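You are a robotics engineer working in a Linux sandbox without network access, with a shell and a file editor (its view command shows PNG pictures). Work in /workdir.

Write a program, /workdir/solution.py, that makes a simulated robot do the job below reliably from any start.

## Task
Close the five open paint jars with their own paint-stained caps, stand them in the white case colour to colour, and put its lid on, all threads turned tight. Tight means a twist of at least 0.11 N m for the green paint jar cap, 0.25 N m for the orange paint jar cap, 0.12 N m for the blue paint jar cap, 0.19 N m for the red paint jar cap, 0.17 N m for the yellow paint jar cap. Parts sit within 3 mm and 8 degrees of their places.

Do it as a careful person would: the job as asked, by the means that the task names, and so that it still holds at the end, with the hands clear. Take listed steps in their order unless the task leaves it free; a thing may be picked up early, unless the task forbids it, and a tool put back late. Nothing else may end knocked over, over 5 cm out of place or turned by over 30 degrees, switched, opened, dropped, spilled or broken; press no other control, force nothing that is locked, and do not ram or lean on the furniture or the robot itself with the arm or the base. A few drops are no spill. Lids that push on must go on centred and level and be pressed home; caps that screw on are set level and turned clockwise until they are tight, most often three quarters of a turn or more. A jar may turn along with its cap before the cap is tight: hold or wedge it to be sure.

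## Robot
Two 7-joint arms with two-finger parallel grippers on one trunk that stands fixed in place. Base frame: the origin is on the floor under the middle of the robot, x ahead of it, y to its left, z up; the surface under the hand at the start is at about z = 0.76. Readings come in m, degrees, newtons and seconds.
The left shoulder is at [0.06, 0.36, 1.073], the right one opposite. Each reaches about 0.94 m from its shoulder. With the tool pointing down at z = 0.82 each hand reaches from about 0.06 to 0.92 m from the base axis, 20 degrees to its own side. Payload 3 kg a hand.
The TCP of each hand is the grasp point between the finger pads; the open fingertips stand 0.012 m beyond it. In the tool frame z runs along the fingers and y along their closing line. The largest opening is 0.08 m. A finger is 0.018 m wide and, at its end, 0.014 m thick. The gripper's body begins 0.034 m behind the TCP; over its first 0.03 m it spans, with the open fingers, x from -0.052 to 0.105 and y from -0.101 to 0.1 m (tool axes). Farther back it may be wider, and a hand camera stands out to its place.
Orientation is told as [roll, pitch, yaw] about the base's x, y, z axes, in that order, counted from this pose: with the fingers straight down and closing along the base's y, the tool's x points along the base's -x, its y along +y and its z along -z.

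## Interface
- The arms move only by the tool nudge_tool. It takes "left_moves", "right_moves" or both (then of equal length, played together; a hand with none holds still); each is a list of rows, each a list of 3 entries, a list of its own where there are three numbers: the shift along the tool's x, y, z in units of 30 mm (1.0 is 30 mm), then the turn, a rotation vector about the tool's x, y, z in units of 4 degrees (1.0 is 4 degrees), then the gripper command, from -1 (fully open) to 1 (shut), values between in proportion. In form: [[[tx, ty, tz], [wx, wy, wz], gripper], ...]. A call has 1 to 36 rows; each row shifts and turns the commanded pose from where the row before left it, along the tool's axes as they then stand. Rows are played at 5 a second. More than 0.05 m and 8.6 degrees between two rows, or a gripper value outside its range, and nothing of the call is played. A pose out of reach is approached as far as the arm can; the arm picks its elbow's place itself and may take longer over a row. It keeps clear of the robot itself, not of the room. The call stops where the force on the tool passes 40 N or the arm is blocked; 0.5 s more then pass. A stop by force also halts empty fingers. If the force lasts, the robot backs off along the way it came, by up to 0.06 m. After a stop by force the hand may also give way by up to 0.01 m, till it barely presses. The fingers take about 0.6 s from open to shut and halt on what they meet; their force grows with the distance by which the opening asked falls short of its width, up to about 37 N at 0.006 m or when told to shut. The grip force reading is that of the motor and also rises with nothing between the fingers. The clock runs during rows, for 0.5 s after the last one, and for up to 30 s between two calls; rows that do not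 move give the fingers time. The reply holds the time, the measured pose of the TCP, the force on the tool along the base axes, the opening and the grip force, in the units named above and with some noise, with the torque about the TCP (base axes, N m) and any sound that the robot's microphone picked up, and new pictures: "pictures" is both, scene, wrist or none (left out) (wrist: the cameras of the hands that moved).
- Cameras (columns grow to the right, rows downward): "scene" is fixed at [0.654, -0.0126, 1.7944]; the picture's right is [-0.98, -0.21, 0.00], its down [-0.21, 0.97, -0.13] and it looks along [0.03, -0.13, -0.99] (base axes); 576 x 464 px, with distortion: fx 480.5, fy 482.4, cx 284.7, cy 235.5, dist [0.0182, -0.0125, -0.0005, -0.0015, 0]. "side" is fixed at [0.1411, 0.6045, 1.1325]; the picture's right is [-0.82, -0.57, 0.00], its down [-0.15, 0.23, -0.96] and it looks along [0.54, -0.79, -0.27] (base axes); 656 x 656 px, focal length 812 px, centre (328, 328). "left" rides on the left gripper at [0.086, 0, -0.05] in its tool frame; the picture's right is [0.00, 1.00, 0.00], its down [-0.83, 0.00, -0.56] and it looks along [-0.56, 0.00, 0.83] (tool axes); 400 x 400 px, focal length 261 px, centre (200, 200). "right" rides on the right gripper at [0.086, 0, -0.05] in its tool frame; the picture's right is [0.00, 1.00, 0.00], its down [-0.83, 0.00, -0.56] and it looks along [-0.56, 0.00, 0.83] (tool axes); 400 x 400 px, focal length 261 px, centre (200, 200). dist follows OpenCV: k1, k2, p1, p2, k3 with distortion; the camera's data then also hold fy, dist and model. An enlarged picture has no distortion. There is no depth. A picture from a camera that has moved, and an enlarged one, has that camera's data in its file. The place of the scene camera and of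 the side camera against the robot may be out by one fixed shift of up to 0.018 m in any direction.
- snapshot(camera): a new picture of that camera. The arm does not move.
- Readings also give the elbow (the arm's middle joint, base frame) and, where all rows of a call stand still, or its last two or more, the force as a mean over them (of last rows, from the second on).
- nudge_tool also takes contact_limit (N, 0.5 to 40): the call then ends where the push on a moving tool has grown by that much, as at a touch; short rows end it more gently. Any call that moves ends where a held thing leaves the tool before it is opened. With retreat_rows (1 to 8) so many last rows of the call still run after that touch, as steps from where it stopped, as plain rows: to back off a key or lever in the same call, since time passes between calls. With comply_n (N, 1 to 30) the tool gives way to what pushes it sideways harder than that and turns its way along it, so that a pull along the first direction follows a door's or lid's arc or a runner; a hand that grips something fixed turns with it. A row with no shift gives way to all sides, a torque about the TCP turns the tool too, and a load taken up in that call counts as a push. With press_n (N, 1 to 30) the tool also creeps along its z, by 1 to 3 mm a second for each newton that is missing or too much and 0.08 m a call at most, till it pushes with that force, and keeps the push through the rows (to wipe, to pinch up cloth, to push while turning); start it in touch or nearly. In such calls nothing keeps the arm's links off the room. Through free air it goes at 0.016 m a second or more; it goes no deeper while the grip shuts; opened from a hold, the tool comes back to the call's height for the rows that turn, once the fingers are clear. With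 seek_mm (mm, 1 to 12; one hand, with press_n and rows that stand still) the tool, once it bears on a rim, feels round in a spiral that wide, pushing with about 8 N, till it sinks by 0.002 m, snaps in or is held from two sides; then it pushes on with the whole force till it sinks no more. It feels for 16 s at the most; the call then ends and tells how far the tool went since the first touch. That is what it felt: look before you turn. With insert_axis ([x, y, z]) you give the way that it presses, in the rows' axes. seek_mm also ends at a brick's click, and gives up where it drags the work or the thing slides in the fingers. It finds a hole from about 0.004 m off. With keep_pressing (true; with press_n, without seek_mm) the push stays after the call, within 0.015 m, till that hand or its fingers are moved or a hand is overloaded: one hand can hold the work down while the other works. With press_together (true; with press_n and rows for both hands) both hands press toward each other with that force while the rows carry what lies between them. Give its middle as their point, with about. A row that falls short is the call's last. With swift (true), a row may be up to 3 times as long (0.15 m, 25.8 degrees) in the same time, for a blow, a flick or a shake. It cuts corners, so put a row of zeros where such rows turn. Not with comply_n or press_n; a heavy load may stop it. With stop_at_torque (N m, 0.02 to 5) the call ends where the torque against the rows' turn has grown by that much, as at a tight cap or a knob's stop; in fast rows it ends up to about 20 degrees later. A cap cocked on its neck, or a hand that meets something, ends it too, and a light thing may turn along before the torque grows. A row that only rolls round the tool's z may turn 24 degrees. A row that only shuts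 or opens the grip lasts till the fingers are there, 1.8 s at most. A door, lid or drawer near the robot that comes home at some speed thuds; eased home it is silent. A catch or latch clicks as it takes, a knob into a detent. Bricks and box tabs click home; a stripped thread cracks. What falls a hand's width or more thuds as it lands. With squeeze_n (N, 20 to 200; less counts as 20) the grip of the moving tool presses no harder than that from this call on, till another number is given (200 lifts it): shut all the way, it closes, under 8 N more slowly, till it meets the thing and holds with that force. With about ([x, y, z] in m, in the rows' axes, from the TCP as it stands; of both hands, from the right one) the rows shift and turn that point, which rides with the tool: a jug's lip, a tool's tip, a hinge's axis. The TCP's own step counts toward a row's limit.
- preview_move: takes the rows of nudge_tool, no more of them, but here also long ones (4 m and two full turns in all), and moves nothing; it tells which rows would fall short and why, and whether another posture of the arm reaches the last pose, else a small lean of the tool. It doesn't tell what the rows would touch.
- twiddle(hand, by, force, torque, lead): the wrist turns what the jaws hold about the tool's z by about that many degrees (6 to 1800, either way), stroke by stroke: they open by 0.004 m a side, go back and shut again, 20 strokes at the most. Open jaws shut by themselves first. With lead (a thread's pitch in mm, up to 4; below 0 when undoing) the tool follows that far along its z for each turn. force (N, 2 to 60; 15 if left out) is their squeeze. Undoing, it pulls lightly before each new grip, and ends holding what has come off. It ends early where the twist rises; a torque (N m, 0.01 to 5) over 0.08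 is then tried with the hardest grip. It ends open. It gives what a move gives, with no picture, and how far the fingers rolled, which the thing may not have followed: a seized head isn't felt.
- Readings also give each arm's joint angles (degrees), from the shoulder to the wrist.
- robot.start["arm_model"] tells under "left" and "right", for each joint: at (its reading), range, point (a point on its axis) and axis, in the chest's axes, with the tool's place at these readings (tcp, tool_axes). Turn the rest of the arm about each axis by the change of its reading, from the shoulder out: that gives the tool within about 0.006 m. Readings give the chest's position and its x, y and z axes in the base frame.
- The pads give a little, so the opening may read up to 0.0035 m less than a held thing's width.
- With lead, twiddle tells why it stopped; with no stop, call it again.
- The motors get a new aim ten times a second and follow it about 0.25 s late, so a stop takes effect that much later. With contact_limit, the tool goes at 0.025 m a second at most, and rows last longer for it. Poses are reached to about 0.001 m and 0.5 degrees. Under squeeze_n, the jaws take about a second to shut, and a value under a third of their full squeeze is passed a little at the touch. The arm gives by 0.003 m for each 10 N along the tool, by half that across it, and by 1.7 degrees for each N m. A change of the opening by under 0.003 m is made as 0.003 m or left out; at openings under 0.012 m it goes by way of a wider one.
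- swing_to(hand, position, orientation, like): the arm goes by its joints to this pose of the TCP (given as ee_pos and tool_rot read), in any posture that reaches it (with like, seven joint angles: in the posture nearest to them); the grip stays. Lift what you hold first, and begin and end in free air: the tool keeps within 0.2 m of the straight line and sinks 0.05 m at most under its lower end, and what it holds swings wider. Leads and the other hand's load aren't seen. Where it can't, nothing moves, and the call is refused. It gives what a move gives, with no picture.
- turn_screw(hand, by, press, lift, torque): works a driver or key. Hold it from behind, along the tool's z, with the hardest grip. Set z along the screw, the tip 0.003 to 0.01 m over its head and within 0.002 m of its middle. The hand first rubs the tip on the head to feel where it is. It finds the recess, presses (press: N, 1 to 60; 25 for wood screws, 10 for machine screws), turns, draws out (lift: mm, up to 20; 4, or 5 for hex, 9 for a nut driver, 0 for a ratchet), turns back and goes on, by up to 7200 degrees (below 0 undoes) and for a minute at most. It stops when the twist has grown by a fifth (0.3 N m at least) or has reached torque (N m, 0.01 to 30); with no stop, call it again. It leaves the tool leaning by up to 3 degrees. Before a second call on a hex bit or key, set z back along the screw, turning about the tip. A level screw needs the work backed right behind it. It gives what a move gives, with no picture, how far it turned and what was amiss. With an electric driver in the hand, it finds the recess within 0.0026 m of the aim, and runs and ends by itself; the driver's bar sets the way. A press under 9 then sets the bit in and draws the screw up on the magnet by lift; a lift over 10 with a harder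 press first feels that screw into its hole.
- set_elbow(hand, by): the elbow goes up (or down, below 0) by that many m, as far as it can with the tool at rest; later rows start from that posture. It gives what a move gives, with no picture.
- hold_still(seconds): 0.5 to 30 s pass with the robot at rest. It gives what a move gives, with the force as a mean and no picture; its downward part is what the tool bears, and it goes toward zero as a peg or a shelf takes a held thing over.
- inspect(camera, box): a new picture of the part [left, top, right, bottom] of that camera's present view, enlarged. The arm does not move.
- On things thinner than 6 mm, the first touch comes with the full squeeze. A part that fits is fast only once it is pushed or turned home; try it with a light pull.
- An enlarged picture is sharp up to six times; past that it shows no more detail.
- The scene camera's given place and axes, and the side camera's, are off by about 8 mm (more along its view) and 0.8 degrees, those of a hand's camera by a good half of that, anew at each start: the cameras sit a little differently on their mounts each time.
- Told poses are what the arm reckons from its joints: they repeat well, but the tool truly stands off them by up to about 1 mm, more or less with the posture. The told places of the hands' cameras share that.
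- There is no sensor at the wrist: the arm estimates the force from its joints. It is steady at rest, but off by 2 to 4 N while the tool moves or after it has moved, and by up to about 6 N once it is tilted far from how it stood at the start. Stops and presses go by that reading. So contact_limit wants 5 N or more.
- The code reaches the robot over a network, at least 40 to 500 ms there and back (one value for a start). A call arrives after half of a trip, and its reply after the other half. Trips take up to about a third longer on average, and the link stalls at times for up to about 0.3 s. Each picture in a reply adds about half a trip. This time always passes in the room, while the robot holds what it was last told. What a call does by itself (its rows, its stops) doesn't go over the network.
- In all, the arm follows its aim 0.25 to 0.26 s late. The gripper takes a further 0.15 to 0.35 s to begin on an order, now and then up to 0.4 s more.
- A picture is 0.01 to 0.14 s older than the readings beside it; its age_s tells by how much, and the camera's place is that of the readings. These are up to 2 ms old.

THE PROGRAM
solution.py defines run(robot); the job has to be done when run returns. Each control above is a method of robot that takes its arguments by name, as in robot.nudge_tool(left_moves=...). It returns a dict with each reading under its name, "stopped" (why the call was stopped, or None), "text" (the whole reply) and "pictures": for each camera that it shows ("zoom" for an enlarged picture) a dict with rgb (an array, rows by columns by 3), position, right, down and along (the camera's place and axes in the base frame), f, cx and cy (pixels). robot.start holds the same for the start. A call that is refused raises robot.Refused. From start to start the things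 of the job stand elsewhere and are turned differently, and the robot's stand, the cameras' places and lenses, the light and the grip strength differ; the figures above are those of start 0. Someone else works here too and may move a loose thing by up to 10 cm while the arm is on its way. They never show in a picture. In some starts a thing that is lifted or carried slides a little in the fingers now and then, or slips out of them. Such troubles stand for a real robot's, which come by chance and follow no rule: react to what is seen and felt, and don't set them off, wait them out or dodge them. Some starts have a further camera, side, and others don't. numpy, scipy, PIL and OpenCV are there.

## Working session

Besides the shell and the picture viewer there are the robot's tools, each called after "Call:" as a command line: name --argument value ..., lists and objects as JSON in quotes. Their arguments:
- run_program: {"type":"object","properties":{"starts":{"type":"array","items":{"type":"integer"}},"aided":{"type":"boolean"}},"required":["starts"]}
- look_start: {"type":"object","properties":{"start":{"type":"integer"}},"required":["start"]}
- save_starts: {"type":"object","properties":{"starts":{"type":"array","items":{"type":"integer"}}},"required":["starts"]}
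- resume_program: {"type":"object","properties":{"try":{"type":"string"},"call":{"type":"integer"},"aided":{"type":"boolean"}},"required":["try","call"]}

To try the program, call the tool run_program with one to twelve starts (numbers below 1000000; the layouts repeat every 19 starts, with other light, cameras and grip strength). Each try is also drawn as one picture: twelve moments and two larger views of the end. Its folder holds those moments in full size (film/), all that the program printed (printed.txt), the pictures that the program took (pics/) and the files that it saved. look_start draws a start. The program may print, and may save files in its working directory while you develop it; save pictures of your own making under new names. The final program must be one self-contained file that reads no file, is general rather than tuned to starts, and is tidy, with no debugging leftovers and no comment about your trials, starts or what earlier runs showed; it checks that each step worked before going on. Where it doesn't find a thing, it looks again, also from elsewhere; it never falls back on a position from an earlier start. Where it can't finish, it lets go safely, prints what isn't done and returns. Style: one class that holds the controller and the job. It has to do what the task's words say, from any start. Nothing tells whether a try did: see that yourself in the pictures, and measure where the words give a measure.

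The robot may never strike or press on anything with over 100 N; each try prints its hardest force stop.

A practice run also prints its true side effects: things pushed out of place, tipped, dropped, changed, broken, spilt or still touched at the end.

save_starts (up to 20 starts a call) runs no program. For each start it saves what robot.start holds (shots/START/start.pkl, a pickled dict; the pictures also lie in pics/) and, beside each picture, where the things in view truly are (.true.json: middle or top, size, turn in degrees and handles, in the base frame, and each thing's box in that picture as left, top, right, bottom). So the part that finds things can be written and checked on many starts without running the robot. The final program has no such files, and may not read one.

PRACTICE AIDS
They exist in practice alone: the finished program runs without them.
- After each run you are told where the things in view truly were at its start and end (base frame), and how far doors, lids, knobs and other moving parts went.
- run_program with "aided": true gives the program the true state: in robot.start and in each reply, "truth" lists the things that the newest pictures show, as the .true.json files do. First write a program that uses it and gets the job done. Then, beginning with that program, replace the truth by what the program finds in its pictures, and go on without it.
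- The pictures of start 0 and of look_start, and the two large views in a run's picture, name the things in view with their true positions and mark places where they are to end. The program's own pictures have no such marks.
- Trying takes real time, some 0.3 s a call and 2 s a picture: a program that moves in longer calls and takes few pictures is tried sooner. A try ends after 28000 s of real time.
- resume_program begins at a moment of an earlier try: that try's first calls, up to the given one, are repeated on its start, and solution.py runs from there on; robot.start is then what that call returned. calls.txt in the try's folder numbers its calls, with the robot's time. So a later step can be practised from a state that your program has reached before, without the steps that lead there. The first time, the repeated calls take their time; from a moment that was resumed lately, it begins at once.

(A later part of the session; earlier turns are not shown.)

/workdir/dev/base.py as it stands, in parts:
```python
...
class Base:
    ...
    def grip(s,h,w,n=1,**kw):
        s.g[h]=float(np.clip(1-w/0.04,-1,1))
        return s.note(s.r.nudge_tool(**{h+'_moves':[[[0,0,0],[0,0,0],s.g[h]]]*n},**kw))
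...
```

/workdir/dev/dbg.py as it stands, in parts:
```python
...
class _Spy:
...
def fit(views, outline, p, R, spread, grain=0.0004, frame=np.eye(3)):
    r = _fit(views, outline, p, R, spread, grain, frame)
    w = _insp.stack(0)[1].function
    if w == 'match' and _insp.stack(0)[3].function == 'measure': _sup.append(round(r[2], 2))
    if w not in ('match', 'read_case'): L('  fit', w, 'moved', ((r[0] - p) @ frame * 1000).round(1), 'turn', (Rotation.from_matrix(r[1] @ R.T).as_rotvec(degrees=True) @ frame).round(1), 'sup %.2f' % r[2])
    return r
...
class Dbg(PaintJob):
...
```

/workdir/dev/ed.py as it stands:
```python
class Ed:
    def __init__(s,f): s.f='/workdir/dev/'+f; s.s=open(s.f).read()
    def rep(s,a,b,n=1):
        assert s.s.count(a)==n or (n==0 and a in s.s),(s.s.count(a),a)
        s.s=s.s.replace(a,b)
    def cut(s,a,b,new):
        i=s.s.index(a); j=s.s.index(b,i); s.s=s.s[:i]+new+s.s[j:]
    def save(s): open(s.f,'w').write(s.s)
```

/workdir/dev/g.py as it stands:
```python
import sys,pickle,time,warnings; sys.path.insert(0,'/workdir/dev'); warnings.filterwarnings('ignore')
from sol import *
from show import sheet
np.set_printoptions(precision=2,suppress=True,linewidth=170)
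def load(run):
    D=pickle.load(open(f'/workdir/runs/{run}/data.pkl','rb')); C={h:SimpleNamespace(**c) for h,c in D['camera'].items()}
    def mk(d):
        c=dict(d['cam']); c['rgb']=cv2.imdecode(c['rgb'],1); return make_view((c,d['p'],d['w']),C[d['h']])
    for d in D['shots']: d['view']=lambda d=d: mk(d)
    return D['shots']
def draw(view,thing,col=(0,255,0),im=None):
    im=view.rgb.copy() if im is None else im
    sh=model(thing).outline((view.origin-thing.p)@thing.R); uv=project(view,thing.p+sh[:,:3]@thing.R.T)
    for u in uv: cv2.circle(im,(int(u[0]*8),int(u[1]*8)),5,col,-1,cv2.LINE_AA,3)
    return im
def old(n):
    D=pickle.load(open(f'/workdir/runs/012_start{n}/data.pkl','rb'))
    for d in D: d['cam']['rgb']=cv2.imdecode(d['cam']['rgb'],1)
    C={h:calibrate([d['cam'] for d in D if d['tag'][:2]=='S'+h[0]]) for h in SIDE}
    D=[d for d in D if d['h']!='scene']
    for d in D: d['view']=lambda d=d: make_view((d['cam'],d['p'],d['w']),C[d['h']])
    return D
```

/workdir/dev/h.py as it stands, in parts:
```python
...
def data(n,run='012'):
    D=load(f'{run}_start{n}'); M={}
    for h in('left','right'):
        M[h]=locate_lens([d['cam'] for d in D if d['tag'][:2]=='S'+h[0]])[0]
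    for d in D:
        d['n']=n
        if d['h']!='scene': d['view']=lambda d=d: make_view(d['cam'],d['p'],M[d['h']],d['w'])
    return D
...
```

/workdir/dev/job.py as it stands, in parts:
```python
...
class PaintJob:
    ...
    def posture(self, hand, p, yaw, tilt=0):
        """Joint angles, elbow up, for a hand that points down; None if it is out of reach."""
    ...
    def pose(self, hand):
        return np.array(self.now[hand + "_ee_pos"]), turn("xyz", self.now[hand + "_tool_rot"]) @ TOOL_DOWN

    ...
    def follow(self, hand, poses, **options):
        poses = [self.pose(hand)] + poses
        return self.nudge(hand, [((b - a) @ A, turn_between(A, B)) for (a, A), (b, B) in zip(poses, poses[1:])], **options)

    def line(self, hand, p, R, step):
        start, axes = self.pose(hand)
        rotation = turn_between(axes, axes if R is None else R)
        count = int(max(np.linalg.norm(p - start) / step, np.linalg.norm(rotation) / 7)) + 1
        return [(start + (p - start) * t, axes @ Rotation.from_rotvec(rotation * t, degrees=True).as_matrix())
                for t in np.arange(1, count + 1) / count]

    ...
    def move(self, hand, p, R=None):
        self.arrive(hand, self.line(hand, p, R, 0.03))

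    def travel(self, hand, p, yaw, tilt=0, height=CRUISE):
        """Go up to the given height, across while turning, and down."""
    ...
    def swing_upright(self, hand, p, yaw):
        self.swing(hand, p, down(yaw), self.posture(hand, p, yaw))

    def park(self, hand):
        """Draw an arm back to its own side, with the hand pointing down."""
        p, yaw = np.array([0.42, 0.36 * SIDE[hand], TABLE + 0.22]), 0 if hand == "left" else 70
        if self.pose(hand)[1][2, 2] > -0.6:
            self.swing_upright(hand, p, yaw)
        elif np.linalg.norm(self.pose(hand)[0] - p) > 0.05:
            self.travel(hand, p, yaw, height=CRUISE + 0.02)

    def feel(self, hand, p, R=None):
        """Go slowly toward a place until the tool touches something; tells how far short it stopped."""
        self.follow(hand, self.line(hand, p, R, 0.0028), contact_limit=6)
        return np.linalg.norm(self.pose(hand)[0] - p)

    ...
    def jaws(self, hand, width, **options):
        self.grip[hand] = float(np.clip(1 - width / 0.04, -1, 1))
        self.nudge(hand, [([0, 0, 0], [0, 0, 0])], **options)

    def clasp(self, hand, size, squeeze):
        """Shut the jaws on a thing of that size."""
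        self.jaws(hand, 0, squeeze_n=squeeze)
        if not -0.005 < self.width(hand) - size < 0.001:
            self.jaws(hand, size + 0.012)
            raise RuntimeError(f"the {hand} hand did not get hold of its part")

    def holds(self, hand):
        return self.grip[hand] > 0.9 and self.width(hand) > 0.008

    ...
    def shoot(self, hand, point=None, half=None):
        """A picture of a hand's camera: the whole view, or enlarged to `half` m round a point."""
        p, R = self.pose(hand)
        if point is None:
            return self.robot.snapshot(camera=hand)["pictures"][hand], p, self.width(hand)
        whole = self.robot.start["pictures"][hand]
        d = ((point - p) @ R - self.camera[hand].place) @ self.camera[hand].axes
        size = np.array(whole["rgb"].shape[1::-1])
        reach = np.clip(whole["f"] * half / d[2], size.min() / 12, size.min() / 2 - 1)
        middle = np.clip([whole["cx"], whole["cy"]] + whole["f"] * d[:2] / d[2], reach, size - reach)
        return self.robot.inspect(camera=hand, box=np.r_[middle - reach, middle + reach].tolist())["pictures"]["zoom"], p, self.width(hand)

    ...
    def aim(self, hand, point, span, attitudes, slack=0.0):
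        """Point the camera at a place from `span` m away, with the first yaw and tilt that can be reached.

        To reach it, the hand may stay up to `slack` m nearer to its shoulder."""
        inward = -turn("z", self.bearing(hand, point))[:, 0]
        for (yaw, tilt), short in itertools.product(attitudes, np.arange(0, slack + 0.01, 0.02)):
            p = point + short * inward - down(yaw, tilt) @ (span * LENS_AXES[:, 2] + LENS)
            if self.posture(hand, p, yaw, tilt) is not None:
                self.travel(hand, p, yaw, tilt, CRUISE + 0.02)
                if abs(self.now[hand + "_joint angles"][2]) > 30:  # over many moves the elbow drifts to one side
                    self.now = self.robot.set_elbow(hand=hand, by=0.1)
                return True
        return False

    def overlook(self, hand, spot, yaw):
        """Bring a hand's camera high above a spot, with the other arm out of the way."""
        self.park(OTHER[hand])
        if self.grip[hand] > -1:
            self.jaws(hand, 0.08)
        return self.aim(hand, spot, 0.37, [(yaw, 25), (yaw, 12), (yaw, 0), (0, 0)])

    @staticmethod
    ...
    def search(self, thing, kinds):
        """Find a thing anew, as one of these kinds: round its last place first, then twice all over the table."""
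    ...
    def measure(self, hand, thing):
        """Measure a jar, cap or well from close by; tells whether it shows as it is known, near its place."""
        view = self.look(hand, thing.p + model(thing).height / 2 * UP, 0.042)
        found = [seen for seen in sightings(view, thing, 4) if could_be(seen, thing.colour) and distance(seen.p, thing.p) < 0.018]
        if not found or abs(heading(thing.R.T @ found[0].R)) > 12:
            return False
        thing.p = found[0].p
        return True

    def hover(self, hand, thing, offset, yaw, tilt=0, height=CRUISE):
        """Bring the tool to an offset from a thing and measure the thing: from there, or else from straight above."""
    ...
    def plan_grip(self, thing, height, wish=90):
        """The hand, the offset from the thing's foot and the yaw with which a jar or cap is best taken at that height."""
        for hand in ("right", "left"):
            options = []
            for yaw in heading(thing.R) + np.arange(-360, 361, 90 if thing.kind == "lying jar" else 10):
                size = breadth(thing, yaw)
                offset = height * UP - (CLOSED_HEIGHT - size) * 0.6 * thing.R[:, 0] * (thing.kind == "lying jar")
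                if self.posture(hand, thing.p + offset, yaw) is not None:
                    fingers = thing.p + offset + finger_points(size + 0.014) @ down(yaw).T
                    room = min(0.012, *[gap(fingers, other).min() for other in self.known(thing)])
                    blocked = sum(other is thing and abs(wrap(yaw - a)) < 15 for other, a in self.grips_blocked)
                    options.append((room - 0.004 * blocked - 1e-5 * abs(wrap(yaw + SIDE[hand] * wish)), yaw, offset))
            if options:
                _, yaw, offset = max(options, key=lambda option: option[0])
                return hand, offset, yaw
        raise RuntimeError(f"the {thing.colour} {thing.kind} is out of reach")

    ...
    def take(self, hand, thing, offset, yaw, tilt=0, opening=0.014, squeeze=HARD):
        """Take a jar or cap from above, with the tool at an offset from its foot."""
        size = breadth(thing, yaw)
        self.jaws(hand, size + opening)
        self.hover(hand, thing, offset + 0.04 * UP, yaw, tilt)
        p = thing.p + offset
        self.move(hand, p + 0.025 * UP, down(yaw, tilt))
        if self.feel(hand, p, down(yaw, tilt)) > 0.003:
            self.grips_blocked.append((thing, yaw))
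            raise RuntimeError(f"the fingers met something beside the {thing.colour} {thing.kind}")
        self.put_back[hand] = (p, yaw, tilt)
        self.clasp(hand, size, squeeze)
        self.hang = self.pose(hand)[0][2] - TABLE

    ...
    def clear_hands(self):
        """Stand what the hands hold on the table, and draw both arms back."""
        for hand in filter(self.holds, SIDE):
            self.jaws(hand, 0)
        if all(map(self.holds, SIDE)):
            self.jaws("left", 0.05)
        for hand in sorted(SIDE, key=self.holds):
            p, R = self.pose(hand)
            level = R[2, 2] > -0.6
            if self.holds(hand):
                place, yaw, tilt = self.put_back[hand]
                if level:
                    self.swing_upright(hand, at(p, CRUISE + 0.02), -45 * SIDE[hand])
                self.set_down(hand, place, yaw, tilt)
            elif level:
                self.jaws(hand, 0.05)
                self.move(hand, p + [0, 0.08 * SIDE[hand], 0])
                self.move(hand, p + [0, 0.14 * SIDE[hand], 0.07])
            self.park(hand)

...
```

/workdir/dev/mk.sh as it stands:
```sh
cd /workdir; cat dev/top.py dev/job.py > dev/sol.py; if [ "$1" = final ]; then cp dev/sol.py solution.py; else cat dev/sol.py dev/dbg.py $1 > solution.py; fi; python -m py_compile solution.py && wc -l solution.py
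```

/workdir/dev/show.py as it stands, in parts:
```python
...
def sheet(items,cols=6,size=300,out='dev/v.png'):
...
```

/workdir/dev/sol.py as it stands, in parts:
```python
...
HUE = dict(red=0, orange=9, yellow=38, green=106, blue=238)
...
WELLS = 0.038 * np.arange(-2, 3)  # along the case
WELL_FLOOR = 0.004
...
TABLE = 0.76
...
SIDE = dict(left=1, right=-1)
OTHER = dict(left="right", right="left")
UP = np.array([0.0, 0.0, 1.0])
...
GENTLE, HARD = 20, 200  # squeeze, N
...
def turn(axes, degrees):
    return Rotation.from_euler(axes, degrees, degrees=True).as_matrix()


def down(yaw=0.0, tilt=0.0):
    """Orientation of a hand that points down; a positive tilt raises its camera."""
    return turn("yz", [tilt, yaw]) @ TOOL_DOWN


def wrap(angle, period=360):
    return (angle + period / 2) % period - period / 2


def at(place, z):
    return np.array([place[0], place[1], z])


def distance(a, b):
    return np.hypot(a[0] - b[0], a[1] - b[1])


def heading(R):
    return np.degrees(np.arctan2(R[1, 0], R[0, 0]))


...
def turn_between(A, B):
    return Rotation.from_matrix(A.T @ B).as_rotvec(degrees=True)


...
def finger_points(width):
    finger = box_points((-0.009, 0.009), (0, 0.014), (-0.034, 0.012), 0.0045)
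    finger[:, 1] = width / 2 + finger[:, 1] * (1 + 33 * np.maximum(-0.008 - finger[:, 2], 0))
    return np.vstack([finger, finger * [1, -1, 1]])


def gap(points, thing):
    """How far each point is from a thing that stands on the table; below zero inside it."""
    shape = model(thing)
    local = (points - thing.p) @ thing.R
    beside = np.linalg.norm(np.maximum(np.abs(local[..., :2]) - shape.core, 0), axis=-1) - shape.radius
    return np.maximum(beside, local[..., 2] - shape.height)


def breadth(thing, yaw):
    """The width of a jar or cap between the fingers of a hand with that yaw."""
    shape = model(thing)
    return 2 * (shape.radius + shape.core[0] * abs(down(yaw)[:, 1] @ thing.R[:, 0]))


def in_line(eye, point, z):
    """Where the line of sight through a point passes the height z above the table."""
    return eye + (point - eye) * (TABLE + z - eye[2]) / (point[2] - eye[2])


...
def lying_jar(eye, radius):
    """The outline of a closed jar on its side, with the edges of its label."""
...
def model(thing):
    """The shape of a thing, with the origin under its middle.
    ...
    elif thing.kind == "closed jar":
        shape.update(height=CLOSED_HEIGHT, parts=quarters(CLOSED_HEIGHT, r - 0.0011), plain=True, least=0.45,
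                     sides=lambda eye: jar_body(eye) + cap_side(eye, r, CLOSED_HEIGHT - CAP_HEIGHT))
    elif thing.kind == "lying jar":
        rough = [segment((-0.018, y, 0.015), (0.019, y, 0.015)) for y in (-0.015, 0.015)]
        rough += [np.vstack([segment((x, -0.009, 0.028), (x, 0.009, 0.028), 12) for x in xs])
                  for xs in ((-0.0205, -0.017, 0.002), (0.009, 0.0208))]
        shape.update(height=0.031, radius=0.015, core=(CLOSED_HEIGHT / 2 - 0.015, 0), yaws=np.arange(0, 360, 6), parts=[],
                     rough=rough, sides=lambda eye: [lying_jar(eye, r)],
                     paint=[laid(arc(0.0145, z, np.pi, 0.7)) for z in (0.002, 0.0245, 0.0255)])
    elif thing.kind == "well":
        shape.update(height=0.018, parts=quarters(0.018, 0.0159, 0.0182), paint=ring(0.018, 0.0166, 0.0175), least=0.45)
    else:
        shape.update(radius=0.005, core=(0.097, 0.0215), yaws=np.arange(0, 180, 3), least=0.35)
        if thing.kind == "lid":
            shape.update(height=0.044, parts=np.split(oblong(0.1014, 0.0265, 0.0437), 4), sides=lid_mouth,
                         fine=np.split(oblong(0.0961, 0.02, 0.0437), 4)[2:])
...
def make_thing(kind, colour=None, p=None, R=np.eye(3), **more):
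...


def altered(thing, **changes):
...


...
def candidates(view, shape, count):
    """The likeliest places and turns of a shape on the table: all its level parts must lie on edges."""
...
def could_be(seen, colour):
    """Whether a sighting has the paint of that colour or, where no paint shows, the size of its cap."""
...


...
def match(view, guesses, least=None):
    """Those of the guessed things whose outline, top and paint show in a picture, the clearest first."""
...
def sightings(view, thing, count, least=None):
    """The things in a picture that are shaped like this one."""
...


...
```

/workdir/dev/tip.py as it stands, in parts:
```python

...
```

```bash
cd /workdir/dev && cp top.py top_026.bak && cp job.py job_026.bak && cat > ed7.py <<'EOF'
from ed import Ed
t=Ed('top.py')
t.rep('''    """How far each point is from a thing that stands on the table; below zero inside it."""
    shape = model(thing)
''','''    """How far each point is from a thing that stands on the table; below zero inside it."""
    if thing.kind == "case" and thing.filled:
        jars = [make_thing("closed jar", colour, thing.p + thing.R @ [x, 0, WELL_FLOOR]) for x, colour in thing.filled.items()]
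        return np.min([gap(points, part) for part in jars + [altered(thing, filled={})]], 0)
    shape = model(thing)
''')
t.rep('''def in_line(eye, point, z):''','''def grips(thing, height):
    """Yaws of the hand and offsets of the tool with which a jar or cap can be taken from above.

    A jar on its side is taken across its body, or by the upper half of its ends."""
    if thing.kind != "lying jar":
        return [(yaw, height * UP) for yaw in range(-360, 361, 10)]
    return [(heading(thing.R) + yaw, thing.R @ ([0, 0, 0.032] if yaw % 180 else [-0.007, 0, height]))
            for yaw in range(-360, 361, 90)]


def in_line(eye, point, z):''')
t.rep('''                     rough=rough, sides=lambda eye: [lying_jar(eye, r)],''','''                     rough=rough, sides=lambda eye: [lying_jar(eye, r)], least=0.47,''')
t.save()
j=Ed('job.py')
j.rep('''        found = [seen for seen in sightings(view, thing, 4) if could_be(seen, thing.colour) and distance(seen.p, thing.p) < 0.018]
        if not found or abs(heading(thing.R.T @ found[0].R)) > 12:
            return False
        thing.p = found[0].p
        return True
''','''        guesses = [thing] + [altered(thing, p=p, R=R) for p, R in candidates(view, model(thing), 4)]
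        found = [seen for seen in match(view, guesses) if could_be(seen, thing.colour) and distance(seen.p, thing.p) < 0.018]
        if not found or abs(heading(thing.R.T @ found[0].R)) > 12:
            return False
        thing.p = found[0].p
        return True
''')
j.cut('''            for yaw in heading(thing.R) + np.arange(-360, 361, 90''','''                if self.posture(hand, thing.p + offset, yaw)''','''            for yaw, offset in grips(thing, height):
''')
j.rep('''finger_points(size + 0.014) @ down(yaw).T''','''finger_points(breadth(thing, yaw) + 0.014) @ down(yaw).T''')
j.rep('''abs(wrap(yaw - a)) < 15 for other''','''abs(wrap(yaw - a, 180)) < 15 for other''')
j.rep('''        self.hover(hand, thing, offset + 0.04 * UP, yaw, tilt)
        p = thing.p + offset
        self.move(hand, p + 0.025 * UP, down(yaw, tilt))
''','''        self.hover(hand, thing, offset + 0.046 * UP, yaw, tilt)
        p = thing.p + offset
        self.move(hand, at(p, max(p[2] + 0.025, TABLE + 0.061)), down(yaw, tilt))
''')
j.rep('''                if abs(self.now[hand + "_joint angles"][2]) > 30:  # over many moves the elbow drifts to one side
                    self.now = self.robot.set_elbow(hand=hand, by=0.1)
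''','')
j.rep('''    def park(self, hand):
        """Draw an arm back to its own side, with the hand pointing down."""
        p, yaw = np.array([0.42, 0.36 * SIDE[hand], TABLE + 0.22]), 0 if hand == "left" else 70
        if self.pose(hand)[1][2, 2] > -0.6:
            self.swing_upright(hand, p, yaw)
        elif np.linalg.norm(self.pose(hand)[0] - p) > 0.05:
''','''    def is_level(self, hand):
        return self.pose(hand)[1][2, 2] > -0.6

    def is_wound_up(self, hand):
        """Whether the elbow has drifted far to one side, as it does over many moves."""
        return abs(self.now[hand + "_joint angles"][2]) > 50

    def park(self, hand):
        """Draw an arm back to its own side, with the hand pointing down and the elbow up."""
        p, yaw = np.array([0.42, 0.36 * SIDE[hand], TABLE + 0.22]), 0 if hand == "left" else 70
        here = self.pose(hand)[0]
        if self.is_level(hand):
            self.swing_upright(hand, p, yaw)
        elif self.is_wound_up(hand):
            self.follow(hand, self.line(hand, at(here, max(here[2], p[2])), None, 0.03))
            self.swing_upright(hand, p, yaw)
        elif np.linalg.norm(here - p) > 0.05:
''')
j.rep('''        self.park(OTHER[hand])
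        if self.grip[hand] > -1:
''','''        self.park(OTHER[hand])
        if self.is_wound_up(hand):
            self.park(hand)
        if self.grip[hand] > -1:
''')
j.rep('''            p, R = self.pose(hand)
            level = R[2, 2] > -0.6
            if self.holds(hand):
                place, yaw, tilt = self.put_back[hand]
                if level:
''','''            p = self.pose(hand)[0]
            if self.holds(hand):
                place, yaw, tilt = self.put_back[hand]
                if self.is_level(hand):
''')
j.rep('''            elif level:
''','''            elif self.is_level(hand):
''')
j.save()
d=Ed('dbg.py')
d.rep("if w == 'match' and _insp.stack(0)[3].function == 'measure'","if w == 'match' and _insp.stack(0)[2].function == 'measure'")
d.save()
EOF
python ed7.py && sh mk.sh dev/tip.py; cd /workdir; cat runs/026_start123/calls.txt | sed -n 722,732p | cut -c1-200; ls runs/026_start123/film | head -20
```

```text
1491 solution.py
722 1355.2 s nudge_tool
723 1358.7 s nudge_tool
724 1359.9 s nudge_tool
725 1361.1 s nudge_tool
726 1362.7 s nudge_tool
727 1366.9 s nudge_tool
728 1367.1 s inspect
729 1372.0 s nudge_tool
730 1373.0 s nudge_tool
731 1374.4 s nudge_tool
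732 1381.1 s nudge_tool
00_0s.png
01_54s.png
02_108s.png
03_159s.png
04_258s.png
05_405s.png
06_619s.png
07_813s.png
08_1006s.png
09_1178s.png
10_1455s.png
11_1746s.png
```

```bash
cd /workdir/dev && cat show.py | head -30; cat > m1.py <<'EOF'
from g import *
S=load('026_start123')
ims=[]
for d in S:
    if 'measure_box' in d['tag'] and (1387<d['t']<1399 or 1455.5<d['t']<1466): ims.append(d['view']().rgb); print(d['t'],d['tag'],d['view']().rgb.shape)
sheet(ims,4,'v.png') if False else cv2.imwrite('v.png',np.vstack([np.hstack([cv2.resize(i,(400,400)) for i in ims[k:k+4]]) for k in (0,4)])[...,::-1])
EOF
python m1.py
```

```text
import pickle,sys,cv2,numpy as np
def load(run):
    D=pickle.load(open(f'runs/{run}/data.pkl','rb'))
    for d in D: d['cam']['rgb']=cv2.imdecode(d['cam']['rgb'],1)
    return D
def sheet(items,cols=6,size=300,out='dev/v.png'):
    ims=[]
    for im,label in items:
        k=size/max(im.shape[:2]); im=cv2.resize(im[:,:,::-1],None,fx=k,fy=k,interpolation=cv2.INTER_AREA); c=np.zeros((size,size,3),np.uint8); c[:im.shape[0],:im.shape[1]]=im[:size,:size]
        for i,t in enumerate(str(label).split('\n')): cv2.putText(c,t,(3,14+15*i),0,0.45,(0,0,0),3); cv2.putText(c,t,(3,14+15*i),0,0.45,(0,255,255),1)
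        ims.append(c)
    while len(ims)%cols: ims.append(ims[0]*0)
    cv2.imwrite(out,np.vstack([np.hstack(ims[i:i+cols]) for i in range(0,len(ims),cols)]))
1387.1 measure_box<put_lid_on (400, 400, 3)
1392.0 measure_box<put_lid_on (400, 400, 3)
1392.0 measure_box<put_lid_on (400, 400, 3)
1392.0 measure_box<put_lid_on (400, 400, 3)
1398.2 measure_box<put_lid_on (400, 400, 3)
1459.3 measure_box<put_lid_on (400, 400, 3)
1459.3 measure_box<put_lid_on (400, 400, 3)
1459.3 measure_box<put_lid_on (400, 400, 3)
1465.6 measure_box<put_lid_on (400, 400, 3)
```

View /workdir/dev/v.png

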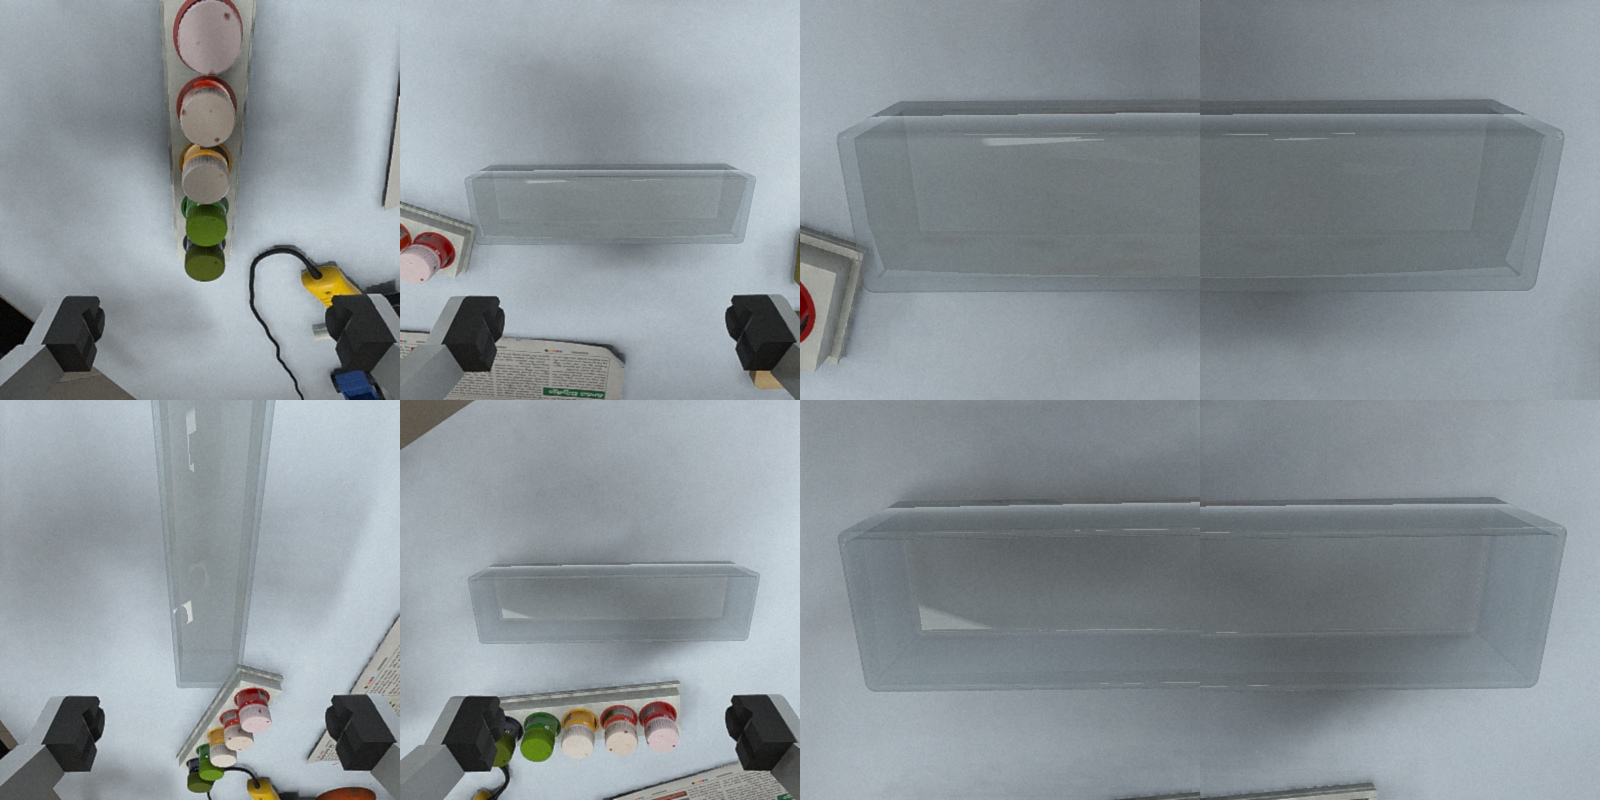

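```bash
cd /workdir/runs && grep -h "left the tool" 0[12]*/log.txt 0[12]*/printed.txt 2>/dev/null | grep -v MISHAP | cut -c1-130 | sort | uniq | head -30; grep -n "found" 026_start123/log.txt | cut -c1-120; grep -n "STOW\|measure.*well" 026_start123/log.txt | cut -c1-120 | tail -12; python - <<'EOF'
import pickle
D=pickle.load(open('/workdir/runs/026_start123/data.pkl','rb'))
print(D['camera']); print(D['shots'][-1]['T'])
EOF
```

```text
 838.7 STOP 510 travel<hover<stow<stow_jars stopped in row 5 (right hand): the held thing left the tool; the commanded pose is now
 913.2 STOP 498 travel<hover<stow<stow_jars stopped in row 4 (right hand): the held thing left the tool; the commanded pose is now
 932.2 STOP 494 travel<hover<stow<stow_jars stopped in row 5 (right hand): the held thing left the tool; the commanded pose is now
 945.8 STOP 536 travel<_travel<hover<stow<stow_jars stopped in row 4 (right hand): the held thing left the tool; the commanded pos
 966.3 STOP 524 travel<hover<stow<stow_jars stopped in row 4 (right hand): the held thing left the tool; the commanded pose is now
1062.3 STOP 558 travel<hover<stow<stow_jars stopped in row 5 (right hand): the held thing left the tool; the commanded pose is now
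1064 s: the right hand was stopped: stopped in row 5 (right hand): the held thing left the tool; the commanded pose is now the mea
1130.5 STOP 614 travel<hover<stow<stow_jars stopped in row 5 (right hand): the held thing left the tool; the commanded pose is now
1132 s: the right hand was stopped: stopped in row 5 (right hand): the held thing left the tool; the commanded pose is now the mea
1316.0 STOP 692 travel<put_lid_on stopped in row 4 (left hand): the held thing left the tool; the commanded pose is now the measur
1318 s: the left hand was stopped: stopped in row 4 (left hand): the held thing left the tool; the commanded pose is now the measu
1405.2 STOP 747 travel<_travel<put_lid_on stopped in row 11 (left hand): the held thing left the tool; the commanded pose is now t
1408 s: the left hand was stopped: stopped in row 11 (left hand): the held thing left the tool; the commanded pose is now the meas
1458.7 STOP 858 travel<_travel<hover<stow<stow_jars stopped in row 6 (right hand): the held thing left the tool; the commanded pos
1460 s: the right hand was stopped: stopped in row 6 (right hand): the held thing left the tool; the commanded pose is now the mea
840 s: the right hand was stopped: stopped in row 5 (right hand): the held thing left the tool; the commanded pose is now the meas
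915 s: the right hand was stopped: stopped in row 4 (right hand): the held thing left the tool; the commanded pose is now the meas
934 s: the right hand was stopped: stopped in row 5 (right hand): the held thing left the tool; the commanded pose is now the meas
947 s: the right hand was stopped: stopped in row 4 (right hand): the held thing left the tool; the commanded pose is now the meas
968 s: the right hand was stopped: stopped in row 4 (right hand): the held thing left the tool; the commanded pose is now the meas
8:  62.7   found orange open jar [ 0.665  -0.2732] 0 0 0.68 [8.84 0.8  0.85]
9:  62.7   found yellow open jar [ 0.6639 -0.0702] 0 0 0.65 [39.77  0.95  1.02]
10:  62.7   found blue open jar [ 0.6663 -0.208 ] 0 0 0.65 [242.95   0.4    0.22]
11:  62.7   found red open jar [ 0.6641 -0.1382] 0 0 0.64 [0.58 0.9  0.72]
12:  62.7   found green open jar [ 0.6634 -0.0023] 0 0 0.57 [110.27   0.61   0.34]
13:  62.7   found red cap, mouth up [ 0.8585 -0.4047] 0 0 0.70 [0.92 0.97 0.87]
14:  62.7   found orange cap, mouth up [ 0.8839 -0.3549] 0 0 0.68 [12.08  0.98  1.01]
15:  62.7   found blue cap, mouth up [ 0.922 -0.355] 0 0 0.66 [237.83   0.74   0.19]
16:  62.7   found yellow cap, mouth up [ 0.8585 -0.3376] 0 0 0.66 [38.27  1.    1.09]
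17:  62.7   found green cap, mouth up [ 0.8883 -0.3848] 0 0 0.60 [103.83   0.95   0.52]
18:  62.7   found  case [ 0.5721 -0.2135] 69 69 0.88 None
19:  62.7   found  lid [0.553  0.0103] 90 90 0.66 None
218: 962.4 STOW call 506 orange closed jar [ 0.6665 -0.273 ] 0 [13.0, 19.3, -0.7, 114.7, 12.5, 63.5, 25.6]
229:1019.4 STOW call 536 orange lying jar [ 0.6101 -0.2661] -175 [-12.6, -26.2, 13.4, 159.4, 8.4, 46.3, -76.7]
240:1086.3   measure orange well [ 0.5873 -0.175 ] 0 [1.3 1.2 0. ] [0.79, 0.84] 
245:1100.4 STOW call 577 yellow closed jar [ 0.6655 -0.0675] 0 [8.7, 19.2, 3.7, 114.9, 10.9, 63.0, 27.3]
256:1162.2 STOW call 611 yellow closed jar [ 0.6725 -0.07  ] 0 [-16.7, -26.7, 17.7, 159.4, 11.1, 46.5, -78.5]
260:1179.5   measure yellow well [ 0.5737 -0.2113] 0 [1.2 0.5 0. ] [0.86, 0.84] 
265:1193.3 STOW call 629 green closed jar [0.6667 0.0025] 0 [-4.1, 20.2, 17.0, 114.9, 6.5, 62.5, 30.3]
278:1254.3 STOW call 662 green closed jar [ 0.6495 -0.0359] 0 [-2.1, -25.6, 2.2, 159.4, 1.5, 46.0, -71.5]
282:1269.2   measure green well [ 0.5605 -0.2465] 0 [1.7 0.9 0. ] [0.78, 0.82] 
287:1283.3 STOW call 679 blue closed jar [ 0.6672 -0.206 ] 0 [7.2, 19.5, 5.3, 114.5, 10.4, 63.3, 27.8]
298:1339.3 STOW call 711 blue closed jar [ 0.6655 -0.1925] 0 [-17.8, -26.6, 18.7, 159.0, 11.6, 47.1, -79.0]
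302:1353.0   measure blue well [ 0.5472 -0.2826] 0 [1.2 0.3 0. ] [0.78] 
{'left': {'place': array([ 0.08225584, -0.00526654, -0.04285298]), 'axes': array([[-3.13678923e-03, -8.27074626e-01, -5.62083378e-01],
       [ 9.99992808e-01, -3.79260416e-03,  5.52825779e-17],
       [-2.13175976e-03, -5.62079335e-01,  8.27080574e-01]]), 'white': array([0.95266272, 1.00529101, 1.04268293]), 'support': 0.9131044705515933}, 'right': {'place': array([ 0.09060478,  0.00560452, -0.05738265]), 'axes': array([[ 3.52543243e-03, -8.27073061e-01, -5.62083378e-01],
       [ 9.99990915e-01,  4.26250179e-03,  5.43428855e-17],
       [ 2.39588140e-03, -5.62078272e-01,  8.27080574e-01]]), 'white': array([0.918     , 0.99731903, 1.086     ]), 'support': 0.8875091841370264}}
{'paint case': {'name': 'paint case', 'centre': [0.574, -0.212, 0.769], 'size': [0.204, 0.053, 0.018], 'yaw': -111.0, 'tilt': 0, 'foot_top_z': [0.76, 0.778]}, 'red paint jar': {'name': 'red paint jar', 'centre': [0.601, -0.142, 0.783], 'size': [0.03, 0.03, 0.038], 'yaw': 32.0, 'tilt': 0, 'foot_top_z': [0.764, 0.802]}, 'orange paint jar': {'name': 'orange paint jar', 'centre': [0.588, -0.176, 0.783], 'size': [0.03, 0.03, 0.038], 'yaw': -40.0, 'tilt': 0, 'foot_top_z': [0.764, 0.802]}, 'yellow paint jar': {'name': 'yellow paint jar', 'centre': [0.574, -0.213, 0.783], 'size': [0.03, 0.03, 0.038], 'yaw': 43.0, 'tilt': 0, 'foot_top_z': [0.764, 0.802]}, 'green paint jar': {'name': 'green paint jar', 'centre': [0.561, -0.248, 0.783], 'size': [0.03, 0.03, 0.038], 'yaw': 37.0, 'tilt': 0, 'foot_top_z': [0.764, 0.802]}, 'blue paint jar': {'name': 'blue paint jar', 'centre': [0.548, -0.285, 0.783], 'size': [0.03, 0.03, 0.038], 'yaw': 34.0, 'tilt': 0, 'foot_top_z': [0.764, 0.802]}, 'paint case lid': {'name': 'paint case lid', 'centre': [0.471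, -0.127, 0.782], 'size': [0.204, 0.053, 0.044], 'yaw': -116.0, 'tilt': 180, 'foot_top_z': [0.76, 0.804]}, 'red paint jar cap': {'name': 'red paint jar cap', 'centre': [0.601, -0.142, 0.799], 'size': [0.03, 0.03, 0.012], 'yaw': -25.0, 'tilt': 0, 'foot_top_z': [0.793, 0.806]}, 'orange paint jar cap': {'name': 'orange paint jar cap', 'centre': [0.588, -0.176, 0.799], 'size': [0.03, 0.03, 0.012], 'yaw': -139.0, 'tilt': 0, 'foot_top_z': [0.793, 0.806]}, 'yellow paint jar cap': {'name': 'yellow paint jar cap', 'centre': [0.574, -0.213, 0.799], 'size': [0.03, 0.03, 0.012], 'yaw': -40.0, 'tilt': 0, 'foot_top_z': [0.793, 0.806]}, 'green paint jar cap': {'name': 'green paint jar cap', 'centre': [0.561, -0.248, 0.799], 'size': [0.03, 0.03, 0.012], 'yaw': -7.0, 'tilt': 0, 'foot_top_z': [0.793, 0.806]}, 'blue paint jar cap': {'name': 'blue paint jar cap', 'centre': [0.548, -0.285, 0.799], 'size': [0.033, 0.033, 0.012], 'yaw': -35.0, 'tilt': 0, 'foot_top_z': [0.793, 0.806]}, 'paint rag': {'name': 'paint rag', 'centre': [0.793, 0.423, 0.761], 'corners': [[0.889, 0.341, 0.762], [0.889, 0.509, 0.761], [0.692, 0.508, 0.761], [0.693, 0.341, 0.761]], 'top_z': 0.762, 'own_corners': [[0.692, 0.508, 0.761], [0.693, 0.341, 0.761], [0.889, 0.341, 0.762], [0.889, 0.509, 0.761]], 'lies_open': 1.0}}
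```

```bash
cd /workdir/dev && cat > mkres.py <<'EOF'
# builds the state part of a resume harness from a run's log
import sys,pickle,numpy as np,re
run=sys.argv[1]
D=pickle.load(open(f'/workdir/runs/{run}/data.pkl','rb')); st=pickle.load(open('/workdir/shots/0/start.pkl','rb'))
cam={h:{k:np.asarray(v).tolist() for k,v in c.items()} for h,c in D['camera'].items()}
log=open(f'/workdir/runs/{run}/log.txt').read()
def pose(k):
    m=re.search(r'found  %s \[(.*?)\] (-?\d+)'%k,log); return [float(x) for x in m[1].split()],float(m[2])
case,lid=pose('case'),pose('lid')
wells={m[1]:[float(x) for x in m[2].split()] for m in re.finditer(r'measure (\w+) well \[(.*?)\]',log)}
ax=np.array([np.cos(np.radians(case[1])),np.sin(np.radians(case[1]))])
W=0.038*np.arange(-2,3)
wi={c:int(np.argmin(abs(W-(np.array(p)-case[0])@ax))) for c,p in wells.items()}
for c in ('red','orange','yellow','green','blue'):
    if c not in wi: wi[c]=[i for i in range(5) if i not in wi.values()][0]
print(f'''
# ---- practice harness: state at the lid
def _resumed(robot):
    spy = _Spy(robot); spy.start = dict(robot.start); spy.start['arm_model'] = {st['arm_model']!r}
    spy.start['pictures'] = {{h: robot.snapshot(camera=h)['pictures'][h] for h in SIDE}}
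    j = _job[0] = Dbg(spy)
    j.camera = {{h: SimpleNamespace(**{{k: np.array(v) for k, v in c.items()}}) for h, c in {cam!r}.items()}}
    j.wells = {{c: WELLS[i] for c, i in {wi!r}.items()}}; j.tight = set(HUE)
    j.case = make_thing('case', None, at({case[0]}, TABLE), turn('z', {case[1]}), filled={{x: c for c, x in j.wells.items()}}, support=1)
    j.lid = make_thing('lid', None, at({lid[0]}, TABLE), turn('z', {lid[1]}), support=1)
    return j
''')
EOF
python mkres.py 026_start123 > st123.py && cat > lidstat.py <<'EOF'
def _lid(j):
    j.robot.snapshot(camera='scene'); t = _T['paint case lid']; return t
def run(robot):
    j = _resumed(robot); j.park('right'); home, yaw0 = j.lid.p, heading(j.lid.R) - 180; cy = heading(j.case.R) - 180
    for k in ROWS:
        j.jaws('left', 0.08); j.travel('left', home + 0.09 * UP, yaw0); j.feel('left', home + 0.037 * UP, down(yaw0)); j.clasp('left', 0.054, GENTLE)
        here, goal, poses = np.r_[j.pose('left')[0], yaw0], np.r_[j.case.p + 0.098 * UP, cy], []
        for corner in (np.r_[here[:2], TABLE + 0.108, yaw0], np.r_[goal[:2], TABLE + 0.108, cy], goal):
            count = int(np.ceil(max(np.linalg.norm((corner - here)[:3]) / 0.035, abs((corner - here)[3]) / 7.3)))
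            poses += [(s[:3], down(s[3])) for s in np.linspace(here, corner, count + 1)[1:]]; here = corner
        poses = ([j.pose('left')] + poses)[:k + 3]
        rows = [[((b - a) @ A / 0.03).tolist(), (turn_between(A, B) / 4).tolist(), 1.0 if i < k - 1 else -1.0] for i, ((a, A), (b, B)) in enumerate(zip(poses, poses[1:]))]
        j.grip['left'] = -1.0; j.now = j.robot.nudge_tool(left_moves=rows)
        j.move('left', at(j.pose('left')[0], TABLE + 0.2)); j.park('left')
        t = _lid(j); c = _T['paint case']; print(k, len(rows), t['centre'], t['yaw'], t['tilt'], t['foot_top_z'], 'case', c['centre'], c['yaw'])
        if 45 < t['tilt'] or k == ROWS[-1]: break
        y = -90 + wrap(t['yaw'] + 90, 180); p = np.array(t['centre'])
        j.travel('left', p + 0.08 * UP, y); j.feel('left', p + 0.013 * UP, down(y)); j.jaws('left', 0, squeeze_n=20)
        j.travel('left', home + 0.08 * UP, yaw0, height=TABLE + 0.16); j.feel('left', home + 0.03 * UP, down(yaw0)); j.jaws('left', 0.08); j.move('left', home + 0.2 * UP); j.park('left')
        t = _lid(j); home, yaw0 = at(t['centre'], TABLE), -90 + wrap(t['yaw'] + 90, 180)
        if t['tilt'] > 5: print('not restored', t); break
ROWS = [3, 5, 4, 10, 6, 7, 8, 9]
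EOF
cat st123.py lidstat.py > h_tmp.py; sh mk.sh dev/h_tmp.py
```

```text
1506 solution.py
```

Call:
resume_program --try "026_start123" --call 727 --aided true

```text
start 123: the program ran to its end; ended at 1616 s after 101 calls; force stops 0; side effects: none; picture: runs/027_start123/film.png
truly, at the start (base frame, m): paint case middle [0.573, -0.211, 0.769], turned -111.0 degrees; red paint jar middle [0.665, -0.136, 0.779], turned -90.0 degrees; orange paint jar middle [0.665, -0.272, 0.779], turned -90.0 degrees; yellow paint jar middle [0.665, -0.068, 0.779], turned -90.0 degrees; green paint jar middle [0.665, 0.0, 0.779], turned -90.0 degrees; blue paint jar middle [0.666, -0.207, 0.779], turned -87.0 degrees; paint case lid middle [0.554, 0.012, 0.782], turned -90.0 degrees; red paint jar cap middle [0.858, -0.402, 0.766], turned -90.0 degrees; orange paint jar cap middle [0.884, -0.352, 0.766], turned -90.0 degrees; yellow paint jar cap middle [0.858, -0.335, 0.766], turned -90.0 degrees; green paint jar cap middle [0.888, -0.383, 0.766], turned -90.0 degrees; blue paint jar cap middle [0.924, -0.352, 0.766], turned -87.0 degrees; sponge middle [0.61, 0.24, 0.776]; glue gun trigger middle [0.701, -0.432, 0.78], slid to -0.0 (shut 0.0, open 0.014); glue gun middle [0.717, -0.416, 0.782], turned 7.0 degrees; wooden plaque middle [0.73, 0.245, 0.766], turned -86.0 degrees
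truly, at the end (base frame, m): paint case middle [0.573, -0.212, 0.769], turned -111.0 degrees; red paint jar middle [0.6, -0.141, 0.783], turned 32.0 degrees; orange paint jar middle [0.587, -0.176, 0.783], turned -40.0 degrees; yellow paint jar middle [0.572, -0.212, 0.783], turned 42.0 degrees; green paint jar middle [0.56, -0.247, 0.783], turned 36.0 degrees; blue paint jar middle [0.545, -0.283, 0.783], turned 35.0 degrees; paint case lid middle [0.51, -0.075, 0.782], turned -117.0 degrees; red paint jar cap middle [0.6, -0.141, 0.799], turned -25.0 degrees; orange paint jar cap middle [0.587, -0.176, 0.799], turned -139.0 degrees; yellow paint jar cap middle [0.572, -0.212, 0.799], turned -40.0 degrees; green paint jar cap middle [0.56, -0.247, 0.799], turned -8.0 degrees; blue paint jar cap middle [0.545, -0.283, 0.799], turned -35.0 degrees; sanding block middle [0.615, 0.42, 0.775], turned -96.0 degrees; sponge middle [0.61, 0.24, 0.776]; glue gun trigger middle [0.701, -0.432, 0.78], slid to -0.0 (shut 0.0, open 0.014); glue gun middle [0.717, -0.416, 0.782], turned 7.0 degrees
truly, parts that move: glue gun trigger slides from 0 (shut) to 14 (open) mm: -0 at the start, -0 to -0 on the way, -0 at the end; glue gun stand turns from 0 (shut) to 80 (open) degrees: 0 at the start, 0 to 0 on the way, 0 at the end; steel box lid turns from 0 (shut) to 105 (open) degrees: -0 at the start, -0 to -0 on the way, -0 at the end; rear axle turns from 0 (shut) to 360 (open) degrees: 0 at the start, 0 to 0 on the way, 0 at the end
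3 5 [0.553, 0.009, 0.782] -92.0 0 [0.76, 0.804] case [0.574, -0.212, 0.769] -111.0
5 7 [0.563, -0.059, 0.782] -106.0 0 [0.76, 0.804] case [0.574, -0.212, 0.769] -111.0
4 6 [0.562, -0.053, 0.785] -103.0 7 [0.76, 0.81] case [0.574, -0.212, 0.769] -111.0
10 11 [0.568, -0.21, 0.794] -111.0 14 [0.766, 0.822] case [0.574, -0.212, 0.769] -111.0
6 8 [0.552, 0.005, 0.782] -91.0 0 [0.76, 0.804] case [0.573, -0.212, 0.769] -111.0
not restored {'name': 'paint case lid', 'centre': [0.51, -0.075, 0.782], 'size': [0.204, 0.053, 0.044], 'yaw': -117.0, 'tilt': 180, 'foot_top_z': [0.76, 0.804]}
```

```bash
cd /workdir && python - <<'EOF'
import json,glob,numpy as np
for n in range(19):
    T={}
    for f in glob.glob(f'shots/{n}/pics/*.true.json'):
        d=json.load(open(f)); d=d if isinstance(d,list) else d.get('things',d)
        for x in d: T[x['name']]=x
    c,l=T['paint case'],T['paint case lid']; a=np.radians(c['yaw']); d=np.subtract(l['centre'],c['centre'])[:2]
    print(n,c['centre'][:2],c['yaw'],l['centre'][:2],l['yaw'],'along %.2f across %.2f'%(d@[np.cos(a),np.sin(a)],d@[-np.sin(a),np.cos(a)]))
EOF
cd dev; sed -i 's/^ROWS = .*/ROWS = [7, 8, 9, 6, 7, 8]/' lidstat.py; cat st123.py lidstat.py > h_tmp.py; sh mk.sh dev/h_tmp.py
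```

```text
0 [0.572, -0.085] -98.0 [0.676, 0.177] -179.0 along -0.27 across 0.07
1 [0.456, -0.066] -90.0 [0.469, 0.17] -93.0 along -0.24 across 0.01
2 [0.464, -0.064] -83.0 [0.486, 0.161] -103.0 along -0.22 across 0.05
3 [0.47, -0.033] -83.0 [0.46, 0.206] -61.0 along -0.24 across 0.02
4 [0.553, -0.157] 85.0 [0.57, 0.113] -112.0 along 0.27 across 0.01
5 [0.552, -0.063] -87.0 [0.575, 0.168] 178.0 along -0.23 across 0.04
6 [0.503, -0.165] -70.0 [0.551, 0.06] -87.0 along -0.20 across 0.12
7 [0.465, -0.12] -76.0 [0.473, 0.115] -92.0 along -0.23 across 0.06
8 [0.482, -0.094] 77.0 [0.457, 0.16] -77.0 along 0.24 across 0.08
9 [0.573, -0.211] -111.0 [0.554, 0.012] -90.0 along -0.20 across -0.10
10 [0.471, -0.098] -101.0 [0.491, 0.162] -80.0 along -0.26 across -0.03
11 [0.457, -0.131] -85.0 [0.47, 0.112] -104.0 along -0.24 across 0.03
12 [0.453, -0.094] -107.0 [0.451, 0.139] -75.0 along -0.22 across -0.07
13 [0.459, -0.055] -99.0 [0.461, 0.217] -85.0 along -0.27 across -0.04
14 [0.529, -0.092] -94.0 [0.599, 0.165] 176.0 along -0.26 across 0.05
15 [0.462, -0.072] -118.0 [0.56, 0.195] -179.0 along -0.28 across -0.04
16 [0.508, -0.031] -105.0 [0.622, 0.256] -180.0 along -0.31 across 0.04
17 [0.519, -0.122] -107.0 [0.525, 0.161] -176.0 along -0.27 across -0.08
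18 [0.561, -0.114] -86.0 [0.563, 0.117] 72.0 along -0.23 across 0.02
1506 solution.py
```

Call:
resume_program --try "026_start123" --call 727 --aided true

```text
start 123: the program crashed; ended at 1438 s after 28 calls; force stops 0; side effects: none; picture: runs/028_start123/film.png
truly, at the start (base frame, m): paint case middle [0.573, -0.211, 0.769], turned -111.0 degrees; red paint jar middle [0.665, -0.136, 0.779], turned -90.0 degrees; orange paint jar middle [0.665, -0.272, 0.779], turned -90.0 degrees; yellow paint jar middle [0.665, -0.068, 0.779], turned -90.0 degrees; green paint jar middle [0.665, 0.0, 0.779], turned -90.0 degrees; blue paint jar middle [0.666, -0.207, 0.779], turned -87.0 degrees; paint case lid middle [0.554, 0.012, 0.782], turned -90.0 degrees; red paint jar cap middle [0.858, -0.402, 0.766], turned -90.0 degrees; orange paint jar cap middle [0.884, -0.352, 0.766], turned -90.0 degrees; yellow paint jar cap middle [0.858, -0.335, 0.766], turned -90.0 degrees; green paint jar cap middle [0.888, -0.383, 0.766], turned -90.0 degrees; blue paint jar cap middle [0.924, -0.352, 0.766], turned -87.0 degrees; sponge middle [0.61, 0.24, 0.776]; glue gun trigger middle [0.701, -0.432, 0.78], slid to -0.0 (shut 0.0, open 0.014); glue gun middle [0.717, -0.416, 0.782], turned 7.0 degrees; wooden plaque middle [0.73, 0.245, 0.766], turned -86.0 degrees
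truly, at the end (base frame, m): 
truly, parts that move: glue gun trigger slides from 0 (shut) to 14 (open) mm: -0 at the start, -0 to -0 on the way, -0 at the end
7 9 [0.553, 0.012, 0.782] -90.0 0 [0.76, 0.804] case [0.574, -0.212, 0.769] -111.0
Traceback (most recent call last):
  File "solution.py", line 1490, in run
    j.jaws('left', 0.08); j.travel('left', home + 0.09 * UP, yaw0); j.feel('left', home + 0.037 * UP, down(yaw0)); j.clasp('left', 0.054, GENTLE)
                                                                                                                   ~~~~~~~^^^^^^^^^^^^^^^^^^^^^^^
  File "solution.py", line 1447, in clasp
    try: super().clasp(hand, size, squeeze)
         ~~~~~~~~~~~~~^^^^^^^^^^^^^^^^^^^^^
  File "solution.py", line 740, in clasp
    raise RuntimeError(f"the {hand} hand did not get hold of its part")
RuntimeError: the left hand did not get hold of its part
```

```bash
cd /workdir/runs/028_start123; ls film pics | tr '\n' ' '; python - <<'EOF'
import cv2,glob,numpy as np
f=sorted(glob.glob('film/*.png')); ims=[cv2.imread(x) for x in f]; print(ims[0].shape)
p=sorted(glob.glob('pics/*scene*.png')); print(p)
s=cv2.imread(p[0]); h=464
a=[cv2.resize(i,(int(i.shape[1]*h/i.shape[0]),h)) for i in (ims[5],ims[-1])]
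cv2.imwrite('/workdir/dev/v.png',np.hstack(a+[cv2.resize(s,(int(s.shape[1]*h/s.shape[0]),h))]))
EOF
```

```text
film: 00_1363s.png 01_1363s.png 02_1394s.png 03_1394s.png 04_1394s.png 05_1394s.png 06_1422s.png 07_1422s.png 08_1422s.png 09_1422s.png 10_1438s.png 11_1438s.png  pics: 790_left.json 790_left.png 791_right.json 791_right.png 801_scene.json 801_scene.png 811_scene.json 811_scene.png (400, 640, 3)
['pics/801_scene.png', 'pics/811_scene.png']
```

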